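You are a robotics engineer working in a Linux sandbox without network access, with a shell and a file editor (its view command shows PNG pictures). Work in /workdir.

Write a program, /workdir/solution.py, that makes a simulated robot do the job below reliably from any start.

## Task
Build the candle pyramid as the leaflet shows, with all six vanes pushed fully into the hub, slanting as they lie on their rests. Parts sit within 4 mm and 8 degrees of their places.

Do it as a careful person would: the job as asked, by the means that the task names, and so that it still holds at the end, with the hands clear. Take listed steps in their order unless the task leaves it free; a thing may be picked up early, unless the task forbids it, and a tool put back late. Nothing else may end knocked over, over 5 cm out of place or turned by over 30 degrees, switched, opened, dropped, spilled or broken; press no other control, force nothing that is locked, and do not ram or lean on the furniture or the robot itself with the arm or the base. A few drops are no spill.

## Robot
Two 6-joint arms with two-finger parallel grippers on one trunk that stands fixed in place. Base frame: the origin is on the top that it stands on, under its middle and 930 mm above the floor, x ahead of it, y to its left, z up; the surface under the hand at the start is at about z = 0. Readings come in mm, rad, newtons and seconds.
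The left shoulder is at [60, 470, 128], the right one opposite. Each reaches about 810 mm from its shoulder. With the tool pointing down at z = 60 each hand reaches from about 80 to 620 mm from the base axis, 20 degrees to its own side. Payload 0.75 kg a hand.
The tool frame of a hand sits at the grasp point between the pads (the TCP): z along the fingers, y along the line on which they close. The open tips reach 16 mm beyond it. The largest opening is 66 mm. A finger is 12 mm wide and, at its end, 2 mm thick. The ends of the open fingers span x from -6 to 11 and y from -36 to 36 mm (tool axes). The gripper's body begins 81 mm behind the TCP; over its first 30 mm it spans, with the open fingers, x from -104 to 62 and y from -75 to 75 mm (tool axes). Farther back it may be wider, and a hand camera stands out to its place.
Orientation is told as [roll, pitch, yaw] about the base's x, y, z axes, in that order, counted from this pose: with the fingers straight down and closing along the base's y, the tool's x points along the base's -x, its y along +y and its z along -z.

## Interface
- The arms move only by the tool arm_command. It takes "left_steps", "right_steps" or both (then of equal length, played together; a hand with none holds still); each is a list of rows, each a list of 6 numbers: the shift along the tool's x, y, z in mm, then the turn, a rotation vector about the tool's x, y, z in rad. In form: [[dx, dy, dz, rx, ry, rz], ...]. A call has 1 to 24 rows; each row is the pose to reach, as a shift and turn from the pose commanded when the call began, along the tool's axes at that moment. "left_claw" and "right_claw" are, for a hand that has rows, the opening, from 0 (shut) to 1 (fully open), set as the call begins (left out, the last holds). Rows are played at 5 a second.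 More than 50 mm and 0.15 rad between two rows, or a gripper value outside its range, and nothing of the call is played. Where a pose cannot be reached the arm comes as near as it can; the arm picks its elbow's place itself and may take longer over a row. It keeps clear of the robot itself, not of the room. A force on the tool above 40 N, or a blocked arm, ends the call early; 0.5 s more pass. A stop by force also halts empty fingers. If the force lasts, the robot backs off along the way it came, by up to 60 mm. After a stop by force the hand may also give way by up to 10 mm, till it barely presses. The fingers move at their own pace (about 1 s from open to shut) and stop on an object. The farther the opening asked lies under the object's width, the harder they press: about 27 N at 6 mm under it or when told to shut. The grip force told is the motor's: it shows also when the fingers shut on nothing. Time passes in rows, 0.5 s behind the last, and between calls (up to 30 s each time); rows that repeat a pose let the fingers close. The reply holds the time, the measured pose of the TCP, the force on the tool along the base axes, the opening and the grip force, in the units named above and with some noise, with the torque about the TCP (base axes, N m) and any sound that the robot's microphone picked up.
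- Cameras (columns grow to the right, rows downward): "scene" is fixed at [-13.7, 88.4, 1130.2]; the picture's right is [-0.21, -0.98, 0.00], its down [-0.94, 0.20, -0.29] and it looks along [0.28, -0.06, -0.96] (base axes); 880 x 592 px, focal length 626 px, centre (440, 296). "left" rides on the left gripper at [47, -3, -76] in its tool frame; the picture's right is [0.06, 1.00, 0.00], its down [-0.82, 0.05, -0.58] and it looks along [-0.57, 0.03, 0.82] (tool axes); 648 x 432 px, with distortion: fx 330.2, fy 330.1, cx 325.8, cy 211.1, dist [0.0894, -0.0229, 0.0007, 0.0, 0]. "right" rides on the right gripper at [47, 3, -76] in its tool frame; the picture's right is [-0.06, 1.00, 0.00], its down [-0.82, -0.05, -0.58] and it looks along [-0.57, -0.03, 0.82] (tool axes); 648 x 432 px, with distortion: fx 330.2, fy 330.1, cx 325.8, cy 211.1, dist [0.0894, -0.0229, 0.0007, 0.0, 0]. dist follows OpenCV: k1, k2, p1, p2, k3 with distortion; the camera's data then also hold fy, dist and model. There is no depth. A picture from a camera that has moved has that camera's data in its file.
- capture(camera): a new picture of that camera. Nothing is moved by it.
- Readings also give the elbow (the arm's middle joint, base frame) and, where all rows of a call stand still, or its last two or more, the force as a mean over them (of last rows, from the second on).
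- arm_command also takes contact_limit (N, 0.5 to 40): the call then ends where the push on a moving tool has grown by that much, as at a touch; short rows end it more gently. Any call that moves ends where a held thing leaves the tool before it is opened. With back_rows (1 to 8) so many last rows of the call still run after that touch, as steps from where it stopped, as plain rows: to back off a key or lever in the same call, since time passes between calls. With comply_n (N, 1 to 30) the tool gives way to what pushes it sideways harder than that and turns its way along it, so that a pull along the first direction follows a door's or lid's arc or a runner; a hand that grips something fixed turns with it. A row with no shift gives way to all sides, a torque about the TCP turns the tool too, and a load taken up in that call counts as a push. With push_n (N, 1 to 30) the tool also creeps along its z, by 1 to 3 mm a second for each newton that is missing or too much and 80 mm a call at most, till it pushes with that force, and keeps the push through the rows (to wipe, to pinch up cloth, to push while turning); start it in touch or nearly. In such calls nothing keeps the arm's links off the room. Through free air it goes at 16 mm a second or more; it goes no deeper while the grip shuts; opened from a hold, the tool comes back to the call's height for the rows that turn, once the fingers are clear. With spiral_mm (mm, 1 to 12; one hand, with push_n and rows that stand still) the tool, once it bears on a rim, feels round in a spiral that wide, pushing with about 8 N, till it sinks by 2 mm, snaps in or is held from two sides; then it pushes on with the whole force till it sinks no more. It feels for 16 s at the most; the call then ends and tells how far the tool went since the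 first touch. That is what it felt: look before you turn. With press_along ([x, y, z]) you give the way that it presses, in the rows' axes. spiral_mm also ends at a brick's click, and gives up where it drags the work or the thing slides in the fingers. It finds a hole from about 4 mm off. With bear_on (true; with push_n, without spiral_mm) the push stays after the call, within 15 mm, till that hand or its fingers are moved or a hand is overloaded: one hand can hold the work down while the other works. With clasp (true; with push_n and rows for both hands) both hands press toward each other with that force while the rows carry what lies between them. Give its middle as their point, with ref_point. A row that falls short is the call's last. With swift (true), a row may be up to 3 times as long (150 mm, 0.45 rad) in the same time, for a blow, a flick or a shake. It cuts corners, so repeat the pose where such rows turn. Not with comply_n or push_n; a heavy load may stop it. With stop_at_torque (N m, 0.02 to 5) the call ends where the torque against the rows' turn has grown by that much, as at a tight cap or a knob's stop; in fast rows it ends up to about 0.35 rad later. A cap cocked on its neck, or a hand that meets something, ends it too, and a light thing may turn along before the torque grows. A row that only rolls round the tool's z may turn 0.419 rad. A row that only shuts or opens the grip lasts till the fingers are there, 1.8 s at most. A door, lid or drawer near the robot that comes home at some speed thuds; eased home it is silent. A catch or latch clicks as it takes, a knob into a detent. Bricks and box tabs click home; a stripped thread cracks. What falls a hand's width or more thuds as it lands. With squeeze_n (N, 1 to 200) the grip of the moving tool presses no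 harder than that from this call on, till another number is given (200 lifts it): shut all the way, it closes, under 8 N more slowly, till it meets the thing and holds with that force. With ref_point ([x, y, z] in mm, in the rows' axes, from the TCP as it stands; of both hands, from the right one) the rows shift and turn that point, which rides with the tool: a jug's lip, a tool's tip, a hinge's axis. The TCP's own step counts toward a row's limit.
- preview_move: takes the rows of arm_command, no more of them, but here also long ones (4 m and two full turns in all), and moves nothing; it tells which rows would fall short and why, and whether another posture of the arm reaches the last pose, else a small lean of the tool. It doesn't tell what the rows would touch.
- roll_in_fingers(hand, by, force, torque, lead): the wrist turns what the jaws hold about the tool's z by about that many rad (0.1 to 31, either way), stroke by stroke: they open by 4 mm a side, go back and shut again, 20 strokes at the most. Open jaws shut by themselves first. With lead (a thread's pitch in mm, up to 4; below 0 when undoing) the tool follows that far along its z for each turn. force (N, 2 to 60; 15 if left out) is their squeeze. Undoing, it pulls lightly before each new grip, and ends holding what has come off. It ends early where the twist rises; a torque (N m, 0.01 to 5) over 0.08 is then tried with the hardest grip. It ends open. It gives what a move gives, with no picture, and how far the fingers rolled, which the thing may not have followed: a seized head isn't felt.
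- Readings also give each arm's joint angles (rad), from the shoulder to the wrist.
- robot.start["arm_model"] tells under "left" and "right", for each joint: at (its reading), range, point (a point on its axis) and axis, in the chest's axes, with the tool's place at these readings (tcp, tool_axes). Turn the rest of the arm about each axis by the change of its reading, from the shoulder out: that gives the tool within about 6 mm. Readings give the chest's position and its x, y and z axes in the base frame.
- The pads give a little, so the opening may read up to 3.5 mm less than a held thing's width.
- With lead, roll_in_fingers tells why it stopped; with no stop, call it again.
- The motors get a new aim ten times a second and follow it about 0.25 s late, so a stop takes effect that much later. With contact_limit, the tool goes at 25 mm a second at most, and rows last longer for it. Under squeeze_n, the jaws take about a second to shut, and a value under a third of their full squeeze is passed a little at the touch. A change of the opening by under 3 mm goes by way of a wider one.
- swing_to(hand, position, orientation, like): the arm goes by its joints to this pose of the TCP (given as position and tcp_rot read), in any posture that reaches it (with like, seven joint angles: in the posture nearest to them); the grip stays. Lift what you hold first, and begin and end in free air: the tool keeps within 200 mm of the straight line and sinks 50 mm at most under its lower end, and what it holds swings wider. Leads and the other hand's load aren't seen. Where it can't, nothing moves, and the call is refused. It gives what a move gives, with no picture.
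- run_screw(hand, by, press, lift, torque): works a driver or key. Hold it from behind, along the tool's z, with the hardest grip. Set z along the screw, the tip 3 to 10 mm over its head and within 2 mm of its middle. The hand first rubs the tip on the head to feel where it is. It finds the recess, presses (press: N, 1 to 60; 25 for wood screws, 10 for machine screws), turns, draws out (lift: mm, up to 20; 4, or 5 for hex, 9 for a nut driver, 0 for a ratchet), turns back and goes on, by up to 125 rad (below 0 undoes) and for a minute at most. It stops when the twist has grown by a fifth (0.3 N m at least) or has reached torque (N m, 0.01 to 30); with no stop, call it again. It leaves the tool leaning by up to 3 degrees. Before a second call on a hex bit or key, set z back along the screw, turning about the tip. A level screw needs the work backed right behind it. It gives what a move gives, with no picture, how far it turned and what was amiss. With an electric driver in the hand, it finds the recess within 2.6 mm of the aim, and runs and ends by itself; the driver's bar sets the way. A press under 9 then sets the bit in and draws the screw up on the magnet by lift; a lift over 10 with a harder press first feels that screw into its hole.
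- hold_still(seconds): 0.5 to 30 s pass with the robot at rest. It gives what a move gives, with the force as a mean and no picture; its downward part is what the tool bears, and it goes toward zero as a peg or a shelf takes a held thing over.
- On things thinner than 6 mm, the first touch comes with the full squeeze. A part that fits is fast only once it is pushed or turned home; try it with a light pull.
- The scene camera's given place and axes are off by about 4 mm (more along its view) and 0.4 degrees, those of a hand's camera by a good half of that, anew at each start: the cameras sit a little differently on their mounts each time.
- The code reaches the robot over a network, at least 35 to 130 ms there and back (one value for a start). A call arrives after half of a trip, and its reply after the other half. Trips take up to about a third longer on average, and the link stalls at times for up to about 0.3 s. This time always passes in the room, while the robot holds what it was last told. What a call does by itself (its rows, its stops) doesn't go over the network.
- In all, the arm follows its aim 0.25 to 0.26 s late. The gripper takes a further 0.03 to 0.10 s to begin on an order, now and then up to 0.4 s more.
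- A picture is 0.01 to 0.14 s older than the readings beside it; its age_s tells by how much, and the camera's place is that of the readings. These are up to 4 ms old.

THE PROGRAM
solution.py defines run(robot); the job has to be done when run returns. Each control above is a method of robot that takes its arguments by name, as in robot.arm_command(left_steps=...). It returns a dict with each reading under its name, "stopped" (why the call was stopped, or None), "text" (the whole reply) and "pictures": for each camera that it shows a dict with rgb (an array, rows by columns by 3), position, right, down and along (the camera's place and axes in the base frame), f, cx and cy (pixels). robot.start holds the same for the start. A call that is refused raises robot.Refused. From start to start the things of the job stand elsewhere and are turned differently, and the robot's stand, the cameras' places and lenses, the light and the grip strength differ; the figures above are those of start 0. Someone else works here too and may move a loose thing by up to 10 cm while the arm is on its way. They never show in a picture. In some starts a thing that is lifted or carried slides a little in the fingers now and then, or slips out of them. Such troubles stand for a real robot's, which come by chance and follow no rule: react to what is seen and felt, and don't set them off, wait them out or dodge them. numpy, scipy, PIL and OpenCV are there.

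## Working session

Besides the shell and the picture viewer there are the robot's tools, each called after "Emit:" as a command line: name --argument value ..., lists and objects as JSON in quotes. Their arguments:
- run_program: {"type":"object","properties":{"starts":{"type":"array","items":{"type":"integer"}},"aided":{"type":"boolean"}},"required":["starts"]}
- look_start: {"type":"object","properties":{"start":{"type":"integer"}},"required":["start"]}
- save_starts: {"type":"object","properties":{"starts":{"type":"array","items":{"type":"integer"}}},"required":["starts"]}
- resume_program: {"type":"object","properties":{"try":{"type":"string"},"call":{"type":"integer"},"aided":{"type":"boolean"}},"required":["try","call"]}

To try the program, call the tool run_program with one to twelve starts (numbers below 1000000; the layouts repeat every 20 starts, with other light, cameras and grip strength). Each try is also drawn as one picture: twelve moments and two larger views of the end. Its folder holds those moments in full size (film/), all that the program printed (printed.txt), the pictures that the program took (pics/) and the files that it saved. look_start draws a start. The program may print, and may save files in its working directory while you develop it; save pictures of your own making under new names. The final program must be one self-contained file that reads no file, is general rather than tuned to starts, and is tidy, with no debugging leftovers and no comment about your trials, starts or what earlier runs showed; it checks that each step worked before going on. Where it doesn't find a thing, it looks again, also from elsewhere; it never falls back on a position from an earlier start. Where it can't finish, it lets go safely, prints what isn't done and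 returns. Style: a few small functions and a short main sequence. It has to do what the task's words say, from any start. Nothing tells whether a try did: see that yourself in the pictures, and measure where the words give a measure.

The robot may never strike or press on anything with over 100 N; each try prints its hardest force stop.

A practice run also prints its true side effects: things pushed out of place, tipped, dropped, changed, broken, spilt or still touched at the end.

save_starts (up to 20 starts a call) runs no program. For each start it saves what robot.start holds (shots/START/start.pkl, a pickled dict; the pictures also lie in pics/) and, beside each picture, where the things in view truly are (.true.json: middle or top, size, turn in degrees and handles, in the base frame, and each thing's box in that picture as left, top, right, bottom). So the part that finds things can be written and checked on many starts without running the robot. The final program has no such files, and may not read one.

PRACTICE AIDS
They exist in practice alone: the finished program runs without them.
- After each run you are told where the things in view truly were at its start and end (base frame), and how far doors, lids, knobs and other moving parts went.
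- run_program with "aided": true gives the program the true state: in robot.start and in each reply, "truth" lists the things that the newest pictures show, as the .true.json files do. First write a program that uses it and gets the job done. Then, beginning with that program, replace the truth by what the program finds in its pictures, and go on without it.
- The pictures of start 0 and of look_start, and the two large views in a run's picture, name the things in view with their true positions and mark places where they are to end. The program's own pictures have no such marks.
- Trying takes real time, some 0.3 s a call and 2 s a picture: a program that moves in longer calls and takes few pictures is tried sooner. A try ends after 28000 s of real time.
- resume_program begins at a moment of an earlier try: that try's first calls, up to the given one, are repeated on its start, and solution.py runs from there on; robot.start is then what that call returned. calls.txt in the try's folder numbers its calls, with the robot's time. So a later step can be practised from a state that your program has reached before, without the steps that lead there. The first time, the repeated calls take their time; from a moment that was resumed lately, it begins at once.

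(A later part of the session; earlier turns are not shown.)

```bash
cd /workdir; cat src/g_bench.py src/f_parts.py
```

```text
# ---------------------------------------------------------------- the bench: what stands where, and looking at it

class Bench:
    def __init__(self, robot):
        self.robot = robot
        self.stand = Frame(pose([-330, 0, 0]), stand_shape())
        self.shoulders = Frame(pose(), shoulders_shape(), self.stand)
        self.room, self.lamp, self.mat, self.racks, self.base = (
            Frame(pose(), shape()) for shape in (room_shape, lamp_shape, mat_shape, racks_shape, base_shape))
        self.turntable, self.hub, self.cross = Part(TURNTABLE), Part(HUB), Part(CROSS, CROSS_REST)
        self.singers = [Part(SINGER) for _ in SINGER_HOLES]
        self.pillars = [Part(PILLAR, T) for T in PILLAR_RACK]
        self.vanes = [Part(VANE, T) for T in VANE_RESTS]
        self.parts = [self.turntable, self.hub, *self.singers, *self.pillars, self.cross, *self.vanes]
        self.left, self.right = self.arms = [Arm(robot, name, self.stand) for name in ('left', 'right')]
        self.scene_error = pose()

    def other(self, arm):
        return self.right if arm is self.left else self.left

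    def things(self):
        return [self.lamp, self.shoulders, self.room, self.stand, *self.landmarks()] + [p for p in self.parts if p.found]

    def bodies(self):
        """What hides things in a picture."""
        return self.things()[2:] + self.left.bodies + self.right.bodies

    def obstacles(self, arm):
        return [b for b in self.things() if arm.hand not in b.chain()] + self.other(arm).bodies

    def riders(self, part):
        """The part and all that is fitted to it."""
        return [p for p in [self.base, *self.parts] if part in p.chain()]

    def landmarks(self):
        return [self.mat, self.racks, self.base]


def scene_view(bench, picture=None):
    picture = picture or bench.robot.capture(camera='scene')['pictures']['scene']
    return View(picture, camera_pose(picture) @ bench.scene_error, bench.stand, bench.bodies())


def hand_view(bench, arm):
    picture = bench.robot.capture(camera=arm.name)['pictures'][arm.name]
    arm.take_reading(camera_pose(picture) @ inv(arm.nominal_camera))
    return View(picture, arm.camera.T, arm.hand, bench.bodies())


def find_mat(bench):
    """Find where the robot stands to the mat, from the scene camera."""
    view = scene_view(bench)
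    marks = bench.landmarks() + [p for p in bench.parts if p.found]
    view.bodies = [bench.room, *marks]
    rough = Fit([view], marks, {bench.stand: spread([60, 60, 0], [0, 0, 1.5])})
    rough.sweep()
    rough.sweep(0.25)
    for arm in bench.arms:
        arm.show()
    view.bodies = bench.bodies()
    fit = Fit([view], marks, {bench.stand: spread([10, 10, 0], [0, 0, 0.7]), view: spread([3, 3, 6], 0.4)}).refine()
    bench.scene_error = bench.scene_error @ inv(fit.prior[1]) @ view.T
    for arm in bench.arms:
        arm.show()
    if fit.support(*marks)[0] < 0.5:
        raise Failed('the mat was not found')


def calibrate_camera(robot, arm):
    """Find how the hand's camera sits on its mount from the open fingers in its pictures."""
    arm.grip(FULL_OPENING)
    reading = arm.tool_reading(robot.hold_still(seconds=2))
    pictures = [robot.capture(camera=arm.name)['pictures'][arm.name], robot.start['pictures'][arm.name]]
    arm.nominal_camera = inv(reading) @ camera_pose(pictures[0])
    fingers = [Frame(f.T, f.shape) for f in arm.fingers]
    arm.camera.T = arm.nominal_camera
    fit = Fit([View(p, pose(), arm.camera, fingers) for p in pictures], fingers,
              {arm.camera: spread([1.5, 1.5, 2.5], 0.2)})
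    fit.sweep()
    fit.refine()


def fit_roughly(views, subjects, frame, root):
    fit = Fit(views, subjects, {frame: root})
    if fit.sweep() > 3:
        fit.sweep(0.5)
    fit.refine((6, 3))


def look(bench, arms, doubts=None, earlier=()):
    """Take a picture with each of these hands, and fit the hands, the base and the doubted parts to them."""
    views, doubts = [hand_view(bench, arm) for arm in arms], doubts or {}
    roots = {arm.hand: np.linalg.cholesky(arm.doubt()[1]) for arm in arms}
    fit = Fit(views + list(earlier), bench.landmarks() + list(doubts),
              {**roots, bench.base: spread([0.4, 0.4, 0], [0, 0, 0.2]), **doubts})
    marks = bench.landmarks() + [p for p in bench.parts if p.sure and p not in doubts and p.parent is None]
    for arm, view in zip(arms, views):
        fit_roughly([view], marks, arm.hand, 1.5 * roots[arm.hand])
    for part, root in doubts.items():
        fit_roughly(fit.views, bench.riders(part), part, root)
    fit.refine((3, 2))
    seen = [(arm, arm.hand.T, fit.doubt(arm.hand)) for arm in arms]
    for view in views:
        view.freeze([b for arm in bench.arms for b in arm.bodies])
    for arm, T, covariance in seen:
        arm.learn(T, covariance)
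    return fit


def peek(bench, doubts):
    """Fit the doubted parts alone to a picture from each hand, for when the whole pyramid may be leaning."""
    views = [hand_view(bench, arm) for arm in bench.arms]
    fit = Fit(views, list(doubts), doubts)
    for part, root in doubts.items():
        fit_roughly(views, bench.riders(part), part, root)
    return fit.refine((3, 2))


def borne_out(fit, part):
    """Whether the pictures show the part's edges; where these are faint, its colour must fill its outline."""
    share, count = fit.support(part)
    return count > 12 and (share > 0.45 or share > 0.2 and fit.filled(part) > 0.8)


def find_holes(bench, views):
    """Turn the turntable about its shaft till its free holes lie on the dark spots of its disc."""
    turntable, angles = bench.turntable, rad(np.arange(-180, 180, 2))
    ring = np.array([0 * X] + [6.8 * level(k * np.pi / 3) for k in range(6)])
    points = apply(turntable.world(), np.array([rot(a * Z) @ SINGER_HOLES[0] + ring for a in angles]))
    darkness = np.zeros(len(angles))
    for view in views:
        pixels, away = view.project(points), points[:, 0] - view.eye()
        light = np.log(lookup(view.rgb, pixels)[..., 1] + 5)
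        fixed = [b for b in view.bodies if b not in bench.singers or not b.fitted]
        clear = cast(fixed, view.eye(), unit(away))[0] > np.linalg.norm(away, axis=1) - 5
        darkness += np.clip(light[:, 1:].min(1) - light[:, 0], 0, 0.6) * (clear & view.inside(pixels).all(1))
    holes = free_seats(turntable, [pose(hole) for hole in SINGER_HOLES], bench.singers)
    scores = sum(np.roll(darkness, -round(deg(heading(T[:3, 3])) / 2)) for T in holes) - 0.05 * abs(angles)
    turntable.T = turntable.T @ turn(angles[np.argmax(scores)] * Z)
    Fit(views, [turntable], {turntable: turntable.spread(0.3, [0.3, 0.3, 3])}).refine((5, 3, 2))
    return scores.max() > 0.2


def free_seats(holder, seats, parts):
    """The seats on a holder that none of these parts has taken."""
    return [T for T in seats
            if all(norm(apply(T, p.kind.middle) - apply(p.T, p.kind.middle)) > 35 for p in parts if p.parent is holder)]


def identify(bench, views, part):
    """Fit the part to the patch of its colour in the last view; True if the pictures bear that out."""
    part.ride(None)
    for view in views:
        view.bodies = [b for b in view.bodies if b is not part] + [part]
    tried, results, found = [], [], recognise(views[-1], part)
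    for score, _, T in [(max([g[0] for g in found], default=1), 1, part.T)] + found:
        if len(tried) < 6 and all(differ(part.kind, T, other) for other in tried):
            tried.append(T)
            part.T = T
            fit = Fit(views, [part], {part: part.spread(4, 9)})
            fit.sweep(budget=3000)
            fit.sweep(0.5, 1000)
            share, count = fit.refine((6, 3, 2)).support(part)
            results.append((share * share * count * score * borne_out(fit, part), part.T))
    best, part.T = max(results + [(0, part.T)], key=lambda r: r[0])
    part.found = part.sure = best > 0
    part.face_up()
    skin, toward_eye = apply(part.T, part.shape.skin), views[-1].eye() - part.middle()
    sunk = np.max(ground_level(skin[:, 0], skin[:, 1]) - skin[:, 2], initial=0)
    part.T = shifted(part.T, toward_eye * sunk / toward_eye[2])
    return part.sure


def find_rotor(bench, views):
    """Try the hub at every turn about the shaft, and keep the one where it and its vanes are best borne out."""
    hub, start, results = bench.hub, bench.hub.T, []
    for angle in rad(np.arange(0, 360, 20)):
        hub.T = start @ turn(angle * Z)
        fit = Fit(views, bench.riders(hub), {hub: hub.spread(0.7, [1.5, 1.5, 5])})
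        fit.sweep(budget=400)
        results.append((np.prod(fit.refine((5, 3)).support(*bench.riders(hub))), hub.T))
    hub.T = max(results, key=lambda r: r[0])[1]


def differ(kind, A, B):
    turned = angle_between(A[:3, 2], B[:3, 2]) if kind.round else deg(norm(offset(A, B)[3:]))
    return turned > 15 or norm(apply(A, kind.middle) - apply(B, kind.middle)) > kind.radius / 2


def spot_lost(bench, view):
    """Give a rough place to each lost part that shows in the view."""
    for part in bench.parts:
        found = [] if part.found else recognise(view, part)
        if found:
            part.T, part.found, part.sure = found[0][2], True, False
            view.bodies.append(part)


# ---------------------------------------------------------------- the parts: how they may lie and be gripped

PAD = np.array([2.7, 0, 9])       # the middle of the fingers' hold, in the tool's axes


class Kind:
    """A sort of part. `middle` and `radius` bound its colours; tilts and twists (degrees) are the ways it may lie."""

    def __init__(self, name, shape, colour, middle, radius, tilts, twists, width, grasps):
        self.name, self.shape, self.colour, self.width = name, shape, MATERIAL[colour], width
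        self.middle, self.radius = np.array(middle, float), radius
        self.round, self.two_sided = name in ('singer', 'pillar'), name in ('pillar', 'vane')
        self.lies = [rot(rad(yaw) * Z) @ rot(rad(tilt) * Y) @ rot(rad(twist) * Z)
                     for tilt in tilts for twist in twists for yaw in (range(0, 360, 20) if tilt else [0])]
        self.grasps, self.grasp_costs = (np.array(column) for column in zip(*grasps))


def grasp(point, azimuth, lean, roll, depth):
    """The tool's pose on a part when `point` lies between the pads, `depth` behind the fingertips."""
    return pose(point, tool_axes(azimuth, lean, roll)) @ pose([-PAD[0], 0, depth - 16])


def upright_grasps(heights, depth, leans=(15, 25, 35, 45, 50, 55, 60, 65, 75, 90)):
    return [(grasp([0, 0, height], azimuth, lean, roll, depth), cost + ((lean - 30) / 30) ** 2 + roll / 120)
            for height, cost in heights for lean in leans for roll in (0, 180) for azimuth in range(0, 360, 15)]


TURNTABLE = Kind('turntable', turntable_shape(), 'green', [0, 0, 20], 57, (0, 13, 26, 112), [0], 6,
                 upright_grasps([(115, 0), (140, 0.5)], 10))
SINGER = Kind('singer', singer_shape(), 'red', [0, 0, 24], 36, (0, 70, 90), [0], 20, upright_grasps([(25, 0)], 6))
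PILLAR = Kind('pillar', pillar_shape(), 'pine', [0, 0, 66], 66, (0, 75, 90), [0], 20,
              upright_grasps([(78, 0), (116, 0.7)], 9))
CROSS = Kind('cross', cross_shape(), 'walnut', [0, 0, 6], 100, (0, 12), range(0, 90, 15), 26,
             [(grasp(-out * level(rad(azimuth)) + 8 * Z, azimuth, lean, 0, 4), ((lean - 35) / 30) ** 2 + out / 100)
              for azimuth in range(0, 360, 90) for lean in range(15, 60, 5) for out in (32, 45)])
HUB = Kind('hub', hub_shape(), 'red', [0, 0, 14], 29, (0, 24, 90, 140), (0, 20, 40), 15.4,
           upright_grasps([(31, 0)], 4.5, (0, 15, 25, 35, 45, 60, 75)))
VANE = Kind('vane', vane_shape(), 'pine', [64, 0, 0], 64, (0, 30, 150), (90, -90), 8,
            [(turn(rad(twist) * X) @ grasp([26, 0, 0], 180, lean, roll, 2.5 if twist else 5),
              ((lean - 25) / 15) ** 2 + roll / 90 + abs(twist) / 15)
             for lean in range(0, 45, 5) for roll in (0, 180) for twist in (0, -30, 30)])


class Part(Frame):
    def __init__(self, kind, T=None):
        super().__init__(pose() if T is None else T, kind.shape)
        self.kind, self.found, self.sure, self.fitted = kind, T is not None, T is not None, False
        self.setbacks, self.lying = 0, self.T[:3, :3]

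    def middle(self):
        return apply(self.world(), self.kind.middle)

    def spread(self, shift, tilt, pivot=None):
        return spread(shift, np.multiply(tilt, [1, 1, not self.kind.round]),
                      self.kind.middle if pivot is None else pivot)

    def face_up(self):
        """Of the two poses that look alike, take the one with z upward."""
        if self.kind.two_sided and self.world()[2, 2] < 0:
            self.T = self.T @ pose(self.kind.middle, rot(np.pi * X)) @ pose(-self.kind.middle)

    def ride(self, parent):
        T = self.world()
        self.parent, self.T = parent, T if parent is None else inv(parent.world()) @ T

    def lose(self):
        self.ride(None)
        self.found = self.sure = self.fitted = False


def patches(view, kind, others):
    """The middles of the patches of a kind's colour that the other bodies do not account for."""
    mask = cv2.morphologyEx((view.materials[::2, ::2] == kind.colour).astype('u1'), cv2.MORPH_OPEN, np.ones((2, 2)))
    cells = np.argwhere(mask)
    if not len(cells):
        return []
    depth, material = view.expect(cells[:, ::-1] * 2, others)[:2]
    mask[tuple(cells[np.isin(material, [kind.colour, MATERIAL['robot'], MATERIAL['unknown']])].T)] = 0
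    area = np.zeros(mask.shape)
    area[tuple(cells.T)] = (2 * depth / view.f[0]) ** 2
    count, labels, _, middles = cv2.connectedComponentsWithStats(cv2.morphologyEx(mask, cv2.MORPH_OPEN, np.ones((2, 2))))
    areas = np.bincount(labels.ravel(), area.ravel(), count)
    return [2 * middles[k] for k in np.argsort(-areas) if k and areas[k] > 2.5 * kind.radius][:6]


def guesses(view, kind, pixel, others):
    """Ways in which a part may lie at this pixel, as (area explained, share of it borne out, pose)."""
    spot = view.on_level(pixel, 30)[0]
    ground = max(60 - cast(others, spot + 30 * Z, -Z[None])[0][0], 0)
    depth = norm(spot - view.eye())
    cell = kind.radius / 16 * view.f[0] / depth
    grid = pixel + cell * np.moveaxis(np.mgrid[-26:27, -26:27], 0, -1)[..., ::-1]
    behind, expected = (a.reshape(53, 53) for a in view.expect(grid, others)[:2])
    spots = np.clip(np.rint(grid), 0, view.size - 1).astype(int)
    seen = view.materials[spots[..., 1], spots[..., 0]]
    open_ = view.inside(grid, 0) & (behind > depth - kind.radius)
    colours = [kind.colour] + ([MATERIAL['black'], MATERIAL['pine']] if kind is SINGER else [])
    evidence = np.dstack([open_ * np.where(seen == c, expected != c, -0.7 if c == kind.colour else -0.1)
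                          for c in colours]).astype('f4')
    rays, trial, found = view.rays(grid[8:-8, 8:-8]), Frame(pose(), kind.shape), []
    for R in kind.lies:
        height = ground - ((kind.shape.skin - kind.middle) @ R[2]).min()
        trial.T = pose(view.on_level(pixel, height)[0] - R @ kind.middle, R)
        material = cast([trial], view.eye(), rays)[1].reshape(37, 37)
        template = np.dstack([material == c for c in colours]).astype('f4')
        score = cv2.matchTemplate(evidence, template, cv2.TM_CCORR)
        row, column = np.unravel_index(score.argmax(), score.shape)
        middle = view.on_level(grid[18 + row, 18 + column], height)[0]
        share = min(score.max() / max(template[..., 0].sum(), 1), 1)
        found.append((score.max() * (1 + 0.03 * R[2, 2]), share, pose(middle - R @ kind.middle, R)))
    return found


def recognise(view, part):
    """Poses in which the view may show the part, the likeliest first."""
    others = [b for b in view.bodies if b is not part]
    found = [g for pixel in patches(view, part.kind, others) for g in guesses(view, part.kind, pixel, others)]
    return sorted((g for g in found if g[1] > 0.4), key=lambda g: -g[0])
```

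```bash
cd /workdir; cat src/h_plan.py src/e_arm.py
```

```text
# ---------------------------------------------------------------- planning moves

AWKWARD = 5.0       # a grasp that costs more than this is worth a change of grip


def travel(a, b):
    return np.max(abs(a - b) * [2, 2, 2, 1, 1, 1], -1)


def cheapest(costs, extra, tries=400):
    """The index with the least cost plus extra(index), and that sum; `extra` is slow and never negative."""
    best, least = None, np.inf
    for k in np.argsort(costs)[:tries]:
        if not costs[k] < least - 0.05:
            break
        total = costs[k] + extra(k)
        if total < least:
            best, least = k, total
    return best, least


def gap_at(bench, arm, q, limit=25.0):
    """How near the arm and its load come to anything at these joints."""
    arm.show(q)
    obstacles = bench.obstacles(arm)
    gap = clearance(arm.bodies[:4] + [b for b in [arm.held] if b], obstacles, limit)
    arm.show()
    return gap


def crowding(bench, arm, poses, width):
    """A cost for how near the hand comes to things at these tool poses; infinite if it cannot be there."""
    fingers, body = 6.0, 25.0
    obstacles = [b for b in bench.things() if b not in (bench.mat, bench.room, arm.held)]
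    for q in arm.joints_for(np.array(poses)):
        if not within_limits(q):
            body = 0
            break
        arm.show(q, width)
        fingers = clearance(arm.fingers, obstacles, fingers)
        body = clearance(arm.bodies[2:4], obstacles + [bench.mat, bench.room], body)
        if fingers < 1 or body < 6 or clearance(arm.fingers, [bench.mat, bench.room], 1) < 0.7:
            body = 0
            break
    arm.show()
    return np.inf if body < 6 else 3 * (1 - fingers / 6) ** 2 + 2 * (1 - body / 25) ** 2


def backed(T, distance):
    return T @ pose(-distance * Z)


def exits(arm, q):
    """Joint positions above and behind the tool's pose at q, and with the arm drawn in."""
    T = arm.tool(q)
    poses = [shifted(backed(T, back), up * Z) for back in (0, 50, 110) for up in (0, 45, 100, 170, 250)]
    found = arm.joints_for(np.array(poses[1:]))
    drawn = [[q[0], *rad(pair), *wrist] for pair in ((-35, 118), (-10, 103), (12, 78))
             for wrist in (q[3:], [0, rad(180 - sum(pair) - 10), q[5]])]
    return [*found[within_limits(found)], *drawn]


def route(bench, arm, goal):
    """Joint positions that lead to the goal joints high and clear of everything, or None."""
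    nodes = np.array([arm.q, goal, *exits(arm, arm.q), *exits(arm, goal)])
    ends = np.array([arm.tool(q)[:3, 3] for q in nodes[:2]])
    gaps = np.array([gap_at(bench, arm, q) * 0.6 - 0.5 for q in nodes[:2]])

    def free(q):
        away = arm.tool(q)[:3, 3] - ends
        aside = np.linalg.norm(away[:, :2], axis=1)
        need = min(15, *(gaps + 0.08 * np.linalg.norm(away, axis=1)))
        high = ends[0, 2] + away[0, 2] > min(130, *(ends[:, 2] - 25 + 0.5 * aside))
        return high and gap_at(bench, arm, q, need + 1) > need

    @functools.cache
    def passable(i, j):
        path = subdivide(nodes[i], nodes[j], 22.0)[::-1]
        return all(free(path[k]) for k in np.argsort(np.arange(len(path)) * 0.618034 % 1))

    costs = np.linalg.norm((nodes[:, None] - nodes) * [2, 2, 2, 1, 1, 0.5], axis=2) + 0.1
    while True:
        before = dijkstra(costs, indices=1, return_predecessors=True)[1]
        legs, i = [], 0
        while before[i] >= 0:
            legs.append((i, before[i]))
            i = before[i]
        blocked = next((leg for leg in legs if not passable(*leg)), None)
        if blocked is None:
            return [q for i, j in legs for q in subdivide(nodes[i], nodes[j], 42.0)] or None
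        costs[blocked] = costs[blocked[::-1]] = np.inf


def go(bench, arm, T, make_way=True):
    """Take the tool to a pose by a clear way."""
    goal, other = arm.reach(T), bench.other(arm)
    path = route(bench, arm, goal) if clearance(ghost(arm, T), other.bodies, 30) > 20 or not make_way else None
    if path is None and make_way and not other.held:
        park(bench, other)
        path = route(bench, arm, goal)
    if path is None:
        raise Failed(f'no clear way for the {arm.name} arm')
    arm.follow(path, 48.0)


def park(bench, arm):
    go(bench, arm, arm.tool(PARKED), False)


def viewpoint(bench, arm, points, distance, dip, azimuth=None, across=None, avoid=(), shun=()):
    """A tool pose from which the hand's camera sees the points past `avoid`, and that keeps out of `shun`."""
    target = np.mean(points, 0)
    options = np.array(list(itertools.product(range(-180, 180, 15), range(10, 90, 10), (1, 1.25, 1.55, 1.9))), float)
    options[:, 2] *= distance
    poses = []
    for turned, down, far in options:
        R = tool_axes(turned, 55 - down)
        poses.append(pose(target - R @ apply(arm.camera.T, far * Z), R))
    q = arm.joints_for(np.array(poses))
    costs = arm.strain(q) + ((options[:, 1] - dip) / 25) ** 2 + 2.5 * (options[:, 2] / distance - 1) + 0.2 * travel(q, arm.q)
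    if azimuth is not None:
        costs += 2 - 2 * np.cos(rad(options[:, 0]) - azimuth)
    if across is not None:
        costs += 1.5 * np.cos(rad(options[:, 0]) - across) ** 2

    def hindrance(k):
        arm.show(q[k])
        obstacles = [b for b in bench.things() if b is not bench.other(arm).held] + list(avoid)
        eye, gap = apply(arm.hand.T, arm.camera.T[:3, 3]), clearance(arm.bodies[:4], obstacles + list(shun), 45)
        arm.show()
        hidden = cast(obstacles, eye, unit(points - eye))[0] < np.linalg.norm(points - eye, axis=1) - 12
        return np.inf if gap < 22 else (1 - gap / 45) + 6 * hidden.mean()

    best, _ = cheapest(costs, hindrance)
    if best is None:
        raise Failed(f'no place from which the {arm.name} hand can look')
    return poses[best]


def watch(bench, arm, poses, points, width):
    """Bring the other hand to where it sees the points and is clear of the arm at these tool poses."""
    watcher, ghosts = bench.other(arm), [b for T in poses for b in ghost(arm, T, width)]
    rotor = [Frame(pose(), rotor_shape(), bench.base)] if bench.hub.fitted else []
    go(bench, watcher, viewpoint(bench, watcher, points, 190, 35, across=heading(poses[0][:3, 2]),
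                                 avoid=arm.bodies + ghosts, shun=rotor))


def ghost(arm, T, width=None):
    """Copies of the arm's bodies as they would stand at a tool pose."""
    arm.show(arm.joints_for(T), width)
    bodies = [Frame(b.world(), b.shape) for b in arm.bodies]
    arm.show()
    return bodies


class Place:
    """Where a part is to go: its seats on a holder (any will do) and the way in, in the part's axes.

    `depth` is the length of the hole, and `costs` tell the handy seats from the awkward ones.
    """

    def __init__(self, holder, seats, depth, way=-Z, costs=0.0):
        self.holder, self.seats, self.depth, self.way, self.known = holder, np.array(seats), depth, way, {}
        self.costs = np.broadcast_to(costs, len(seats))

    def only(self, k):
        return Place(self.holder, self.seats[k:k + 1], self.depth, self.way)

    @property
    def poses(self):
        return self.holder.world() @ self.seats

    def shortfall(self, k, part):
        """How far the part is short of a seat, how far off the seat's axis, and by how many degrees it is turned."""
        off = offset(self.poses[k], part.world())
        short = -off[:3] @ self.way
        return short, norm(off[:3] + short * self.way), deg(norm(off[3:]))

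    def entered(self, part):
        """The seat in whose hole the part sits, or None."""
        short, aside, turned = np.array([self.shortfall(k, part) for k in range(len(self.seats))]).T
        k = np.argmin(aside + 0.2 * turned)
        return k if -4 < short[k] < self.depth - 1 and aside[k] < 3.5 and turned[k] < 20 else None

    def short_of(self, k, distance):
        """The part's pose this far short of a seat."""
        return self.holder.world() @ self.seats[k] @ pose(-self.way * distance)


def turned_about(T, count):
    return [T @ turn(2 * np.pi * k / count * Z) for k in range(count)]


def choose_place(bench, arm, part, grip, place, start, known):
    """The cheapest of a place's poses for a part held with this grip (the tool's pose on the part)."""
    def crowded(k):
        T = place.short_of(k, place.depth / 4) @ grip
        key = (T.round(1) + 0.0).tobytes()
        if key not in known:
            high = place.short_of(k, place.depth + 32) @ grip
            known[key] = crowding(bench, arm, [T, high, backed(T, 45)], part.kind.width + 12)
        return known[key]

    q = arm.joints_for(place.poses @ grip)
    return cheapest(arm.strain(q) + place.costs + 0.4 * travel(q, start), crowded, 40)


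def reach_for(bench, arm, part, T):
    """The cost of gripping a part with the tool at T, and the best opening for that."""
    poses = [T, backed(T, 25), backed(T, 55), shifted(T, 35 * Z)]
    choices = [(crowding(bench, arm, poses, part.kind.width + spare), part.kind.width + spare) for spare in (14, 8)]
    return min(choices, key=lambda choice: choice[0])


def choose_grasp(bench, arm, part, place):
    """The cheapest grasp with which the arm can both take the part and put it in its place."""
    grasps, known = part.kind.grasps, place.known.setdefault(arm, {})
    q = arm.joints_for(part.world() @ grasps)
    costs = arm.strain(q) + part.kind.grasp_costs + np.where((part.world() @ grasps)[:, 2, 2] > -0.35, np.inf, 0)
    at_place, can = np.zeros(len(grasps)), costs < np.inf
    at_place[can] = (arm.strain(arm.joints_for(place.poses @ grasps[can, None])) + place.costs).min(1)

    def rest(k):
        part.found = False
        cost = choose_place(bench, arm, part, grasps[k], place, q[k], known)[1] - at_place[k]
        part.found = True
        return cost if cost == np.inf else cost + reach_for(bench, arm, part, part.world() @ grasps[k])[0]

    best, cost = cheapest(costs + at_place, rest, 900)
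    return cost, arm, None if best is None else grasps[best]


def best_grasp(bench, part, place, arms):
    return min((choose_grasp(bench, arm, part, place) for arm in arms), key=lambda choice: choice[0])


def free_spots(bench, part):
    """Points on the mat or the table with room for the part, the nearest first."""
    room = Frame(pose(), Shape().lathe('unknown', [(part.kind.radius + 5, 3), (part.kind.radius + 5, 60)]))
    others = [b for b in bench.things() if b is not part] + [Frame(pose(), rotor_shape(), bench.base)]
    spots = []
    for x, y in itertools.product(range(-190, 200, 20), range(-440, 360, 20)):
        room.T = pose([x, y, ground_level(x, y)])
        on_one_level = room.T[2, 3] == 0 or min(x - MAT_X[0], MAT_X[1] - x, y - MAT_Y[0], MAT_Y[1] - y) > 35
        if on_one_level and clearance([room], others, 1) > 0:
            spots.append(room.T[:3, 3])
    chosen = []
    for spot in sorted(spots, key=lambda p: norm(p - part.middle())):
        if all(norm(spot - other) > 130 for other in chosen):
            chosen.append(spot)
    return chosen


def resting_poses(bench, part):
    """Poses in which the part can be laid down, the way up that it lay before."""
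    height = -((part.shape.skin - part.kind.middle) @ part.lying[2]).min()
    return [T @ pose(R=part.lying) @ pose(-part.kind.middle)
            for spot in free_spots(bench, part) for T in turned_about(pose(spot + height * Z), 12)]


def staging(bench, part, place, arms):
    """Where the part may be laid down, turned so that it can then be taken to its place."""
    here, seats, costs = part.T, [], []
    for part.T in resting_poses(bench, part):
        cost = best_grasp(bench, part, place, arms)[0] if len(seats) < 16 else np.inf
        if cost < AWKWARD:
            seats.append(part.T)
            costs.append(2 * cost)
    part.T = here
    return Place(bench.mat, seats, 0, -part.lying[2], costs) if seats else None


# ---------------------------------------------------------------- the arms

UPPER_ARM, FOREARM, HAND, BEND = 305.85, 300.0, 199.75, np.arctan2(59.55, 300)
LOWEST = np.array([-3.0, -1.75, 0.36, -3.0, 0.2, -3.0])
HIGHEST = np.array([3.0, 1.18, 2.95, 3.0, 2.1, 3.0])
PARKED = rad([0, -48, 124, 0, 85, 0])
POINTING_DOWN = np.diag([-1.0, 1.0, -1.0])
FULL_OPENING = 66.0


def tool_axes(azimuth, lean=0, roll=0):
    """Fingers that lean from straight down toward the azimuth, then roll (degrees)."""
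    return rot(rad(azimuth) * Z) @ rot(-rad(lean) * Y) @ POINTING_DOWN @ rot(rad(roll) * Z)


def links(q):
    """The upper arm, forearm and tool for these joint angles, from the shoulder."""
    swing = rot(q[0] * Z)
    upper, fore = swing @ rot((q[1] + BEND) * Y), swing @ rot((q[1] + q[2]) * Y)
    elbow, tool = UPPER_ARM * upper[:, 2], fore @ rot(q[3] * Z) @ rot(q[4] * Y) @ rot(q[5] * Z)
    return pose(R=upper), pose(elbow, fore), pose(elbow + FOREARM * fore[:, 2] + HAND * tool[:, 2], tool)


def joints(T):
    """The joint angles for one or many tool poses; the elbow is past its limit where they are out of reach."""
    R = T[..., :3, :3]
    x, y, z = np.moveaxis(T[..., :3, 3] - HAND * R[..., 2], -1, 0)
    cos = (x * x + y * y + z * z - UPPER_ARM ** 2 - FOREARM ** 2) / (2 * UPPER_ARM * FOREARM)
    swing, bend = np.arctan2(y, x), np.arccos(np.clip(cos, -1, 1))
    upper = np.arctan2(np.hypot(x, y), z) - np.arctan2(FOREARM * np.sin(bend), UPPER_ARM + FOREARM * np.cos(bend))
    out = np.stack([np.cos(swing), np.sin(swing), 0 * swing], -1)
    along = out * np.sin(upper + bend)[..., None] + Z * np.cos(upper + bend)[..., None]
    aside = np.cross(Z, out)
    M = np.stack([np.cross(aside, along), aside, along], -2) @ R
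    return np.stack([swing, upper - BEND, bend + BEND, np.arctan2(M[..., 1, 2], M[..., 0, 2]),
                     np.arccos(np.clip(M[..., 2, 2], -1, 1)), np.arctan2(M[..., 2, 1], -M[..., 2, 0])], -1)


def within_limits(q):
    return np.all((q > LOWEST) & (q < HIGHEST), -1)


def sag_and_friction(q):
    """By how much the joints give under the arm's weight, and by how much they trail when they move."""
    fore = np.sin(q[1] + q[2])
    load = max(np.sin(q[1] + BEND) + 0.55 * fore, 0)
    return rad([0, load, 0.55 * fore, 0, 0.1, 0]), rad([0.28, 0.15 + 0.45 * load, 0.42 * fore, 0.13, 0.15, 0.35])


class Arm:
    """One arm: where it truly is, learnt from its camera, and moves that allow for its soft joints."""

    def __init__(self, robot, name, stand):
        self.robot, self.name, self.stand = robot, name, stand
        self.side = 1 if name == 'left' else -1
        self.shoulder = pose([60, 470 * self.side, 128])
        self.error = np.zeros(18)           # of the shoulder's pose, the joints' zeros and the tool's pose
        self.covariance = np.diag(np.r_[9, 9, 6, rad([0.4, 0.4, 0.4, 1.5, 1.5, 1.5, 2.5, 2.5, 2.5]),
                                        1.5, 1.5, 1.5, rad([0.3, 0.3, 0.3])] ** 2)
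        self.upper, self.fore = Frame(pose(), link_shape()), Frame(pose(), link_shape())
        self.hand = Frame(pose(), gripper_shape())
        self.fingers = [Frame(pose(), finger_shape(side), self.hand) for side in (1, -1)]
        self.bodies = [*self.fingers, self.hand, self.fore, self.upper]
        self.camera = Frame(inv(self.tool_reading(robot.start)) @ camera_pose(robot.start['pictures'][name]))
        self.nominal_camera = self.camera.T
        self.aim, self.adrift, self.way = None, True, np.zeros(6)
        self.held, self.q, self.mishaps = None, None, []
        self.read(robot.start)

    def tool_reading(self, reply):
        R = Rotation.from_euler('xyz', reply[self.name + '_tcp_rot']).as_matrix()
        return pose(reply[self.name + '_position'], R @ POINTING_DOWN)

    def read(self, reply):
        self.width, self.force = reply[self.name + '_gripper_width'], np.array(reply[self.name + '_wrist_force'])
        self.take_reading(self.tool_reading(reply))

    def take_reading(self, T):
        q = joints(inv(self.shoulder) @ T)
        moved = 0 if self.q is None else min(norm(q - self.q), 1.0)
        self.covariance[12:, 12:] += spread(0.3, 0.06) ** 2 * moved
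        self.q = q
        self.show()

    def root(self, error):
        return self.stand.T @ self.shoulder @ step(error[:6])

    def tool(self, q=None, error=None):
        """The tool's true pose at these joint readings."""
        q, error = self.q if q is None else q, self.error if error is None else error
        return self.root(error) @ links(q + error[6:12])[2] @ step(error[12:])

    def joints_for(self, T):
        return joints(inv(self.root(self.error)) @ T @ inv(step(self.error[12:]))) - self.error[6:12]

    def show(self, q=None, width=None):
        """Set the arm's bodies as they would stand at these joints, or as they stand now."""
        q, width = self.q if q is None else q, self.width if width is None else width
        self.upper.T, self.fore.T, hand = (self.root(self.error) @ T for T in links(q + self.error[6:12]))
        self.hand.T = hand @ step(self.error[12:])
        for finger, side in zip(self.fingers, (1, -1)):
            finger.T = pose([0, side * width / 2, 0])

    def doubt(self):
        """How the tool's pose hangs on the errors, and its covariance."""
        T = self.tool()
        A = np.array([offset(T, self.tool(error=self.error + 1e-5 * d)) for d in np.eye(18)]).T / 1e-5
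        return A, A @ self.covariance @ A.T + spread(0.15, 0.03) ** 2

    def learn(self, T, covariance):
        """Take in the tool's pose as a picture has shown it."""
        A, before = self.doubt()
        gain = self.covariance @ A.T @ np.linalg.inv(before)
        self.error = self.error + gain @ offset(self.tool(), T)
        self.covariance = self.covariance - gain @ (before - covariance) @ gain.T
        self.show()

    def strain(self, q):
        """A cost for joints near their limits or near where a step went wrong; infinite out of reach."""
        near = np.clip(1 - np.minimum(q - LOWEST, HIGHEST - q) / [0.3, 0.3, 0.8, 0.3, 0.5, 0.3], 0, 1)
        cost = np.sum(near ** 2 * [2, 2, 3, 2, 2, 2], -1) + 0.1 * q[..., 3] ** 2
        cost += sum(2 * np.exp(-np.sum((q - mishap) ** 2, -1) / 0.15) for mishap in self.mishaps)
        return np.where(within_limits(q), cost, np.inf)

    def command(self, rows, **options):
        try:
            reply = self.robot.arm_command(**{self.name + '_steps': np.asarray(rows, float).tolist()}, **options)
        except self.robot.Refused as refusal:
            self.adrift = True
            raise Failed(f'the {self.name} arm refused a move: {refusal}')
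        trouble = reply['stopped'] or ('short by' in reply['text'] and 'a pose was out of reach')
        self.read(self.robot.hold_still(seconds=1) if trouble else reply)
        self.adrift |= bool(trouble)
        if self.held and self.width < 0.45 * self.held.kind.width:
            part, self.held = self.held, None
            part.lose()
            raise Failed(f'the {part.kind.name} left the fingers')
        if trouble:
            raise Failed(f'the {self.name} arm was stopped: {trouble}')

    def take_up(self):
        """Make the commanded pose known again; where that is refused, the readings stand in for it."""
        self.aim, self.way = self.q - sag_and_friction(self.q)[0], np.zeros(6)
        T = self.shoulder @ links(self.aim)[2]
        angles = Rotation.from_matrix(T[:3, :3] @ POINTING_DOWN).as_euler('xyz')
        with contextlib.suppress(self.robot.Refused):
            self.read(self.robot.swing_to(hand=self.name, position=T[:3, 3].tolist(), orientation=angles.tolist()))
            self.adrift = False

    def send(self, aims):
        for first in range(0, len(aims), 24):
            start, chunk = links(self.aim)[2], aims[first:first + 24]
            self.aim = chunk[-1]
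            self.command([offset(start, links(q)[2]) for q in chunk])

    def follow(self, path, pace=45.0):
        """Go through these joint positions, by no more than `pace` mm a row."""
        if self.adrift:
            self.take_up()
        aims, last = [self.aim], self.q
        for q in path:
            sag, friction = sag_and_friction(q)
            self.way = np.clip(self.way + (q - last) / rad(0.15), -1, 1)
            aims += subdivide(aims[-1], q - sag + friction * self.way, pace)
            last = q
        self.send(aims[1:])

    def reach(self, poses):
        path = self.joints_for(np.array(poses))
        if not within_limits(path).all():
            raise Failed(f'the {self.name} arm cannot reach')
        return path

    def move(self, T, pace):
        """Go straight to a tool pose."""
        start = self.tool()
        v = offset(start, T)
        count = int(max(norm(v[:3]) / (0.7 * pace), norm(v[3:]) / 0.1)) + 1
        self.follow(self.reach([start @ step(v * (k + 1) / count) for k in range(count)]), pace)

    def run_up(self, T, way):
        """Come to a pose along `way` with every joint moving, so that friction leaves much the same miss each time."""
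        line = self.reach([shifted(T, -way * back) for back in (32, 24, 17, 11, 7, 3, 0)])
        span = line[-1] - line[0]
        extra = np.sign(span) * np.maximum(rad([0.5, 0.9, 0.7, 0.6, 0.6, 0.8]) - abs(span), 0)
        path = line - np.outer([1, 0.65, 0.3, 0, 0, 0, 0], extra)
        self.follow([line[2], path[0], *path])

    def ease(self):
        """Stop pressing and stay."""
        self.way = np.zeros(6)
        self.follow([self.q])

    def grip(self, width):
        self.command(np.zeros((1, 6)), **{self.name + '_claw': width / FULL_OPENING})


def subdivide(a, b, pace):
    """Joint positions from a to b that are each within a row's step of the last."""
    for count in itertools.count(1):
        path = np.linspace(a, b, count + 1)
        tools = [links(q)[2] for q in path]
        steps = np.array([offset(A, B) for A, B in zip(tools, tools[1:])]).reshape(-1, 2, 3)
        if np.all(np.linalg.norm(steps, axis=2) < [pace, 0.14]):
            return list(path[1:])
```

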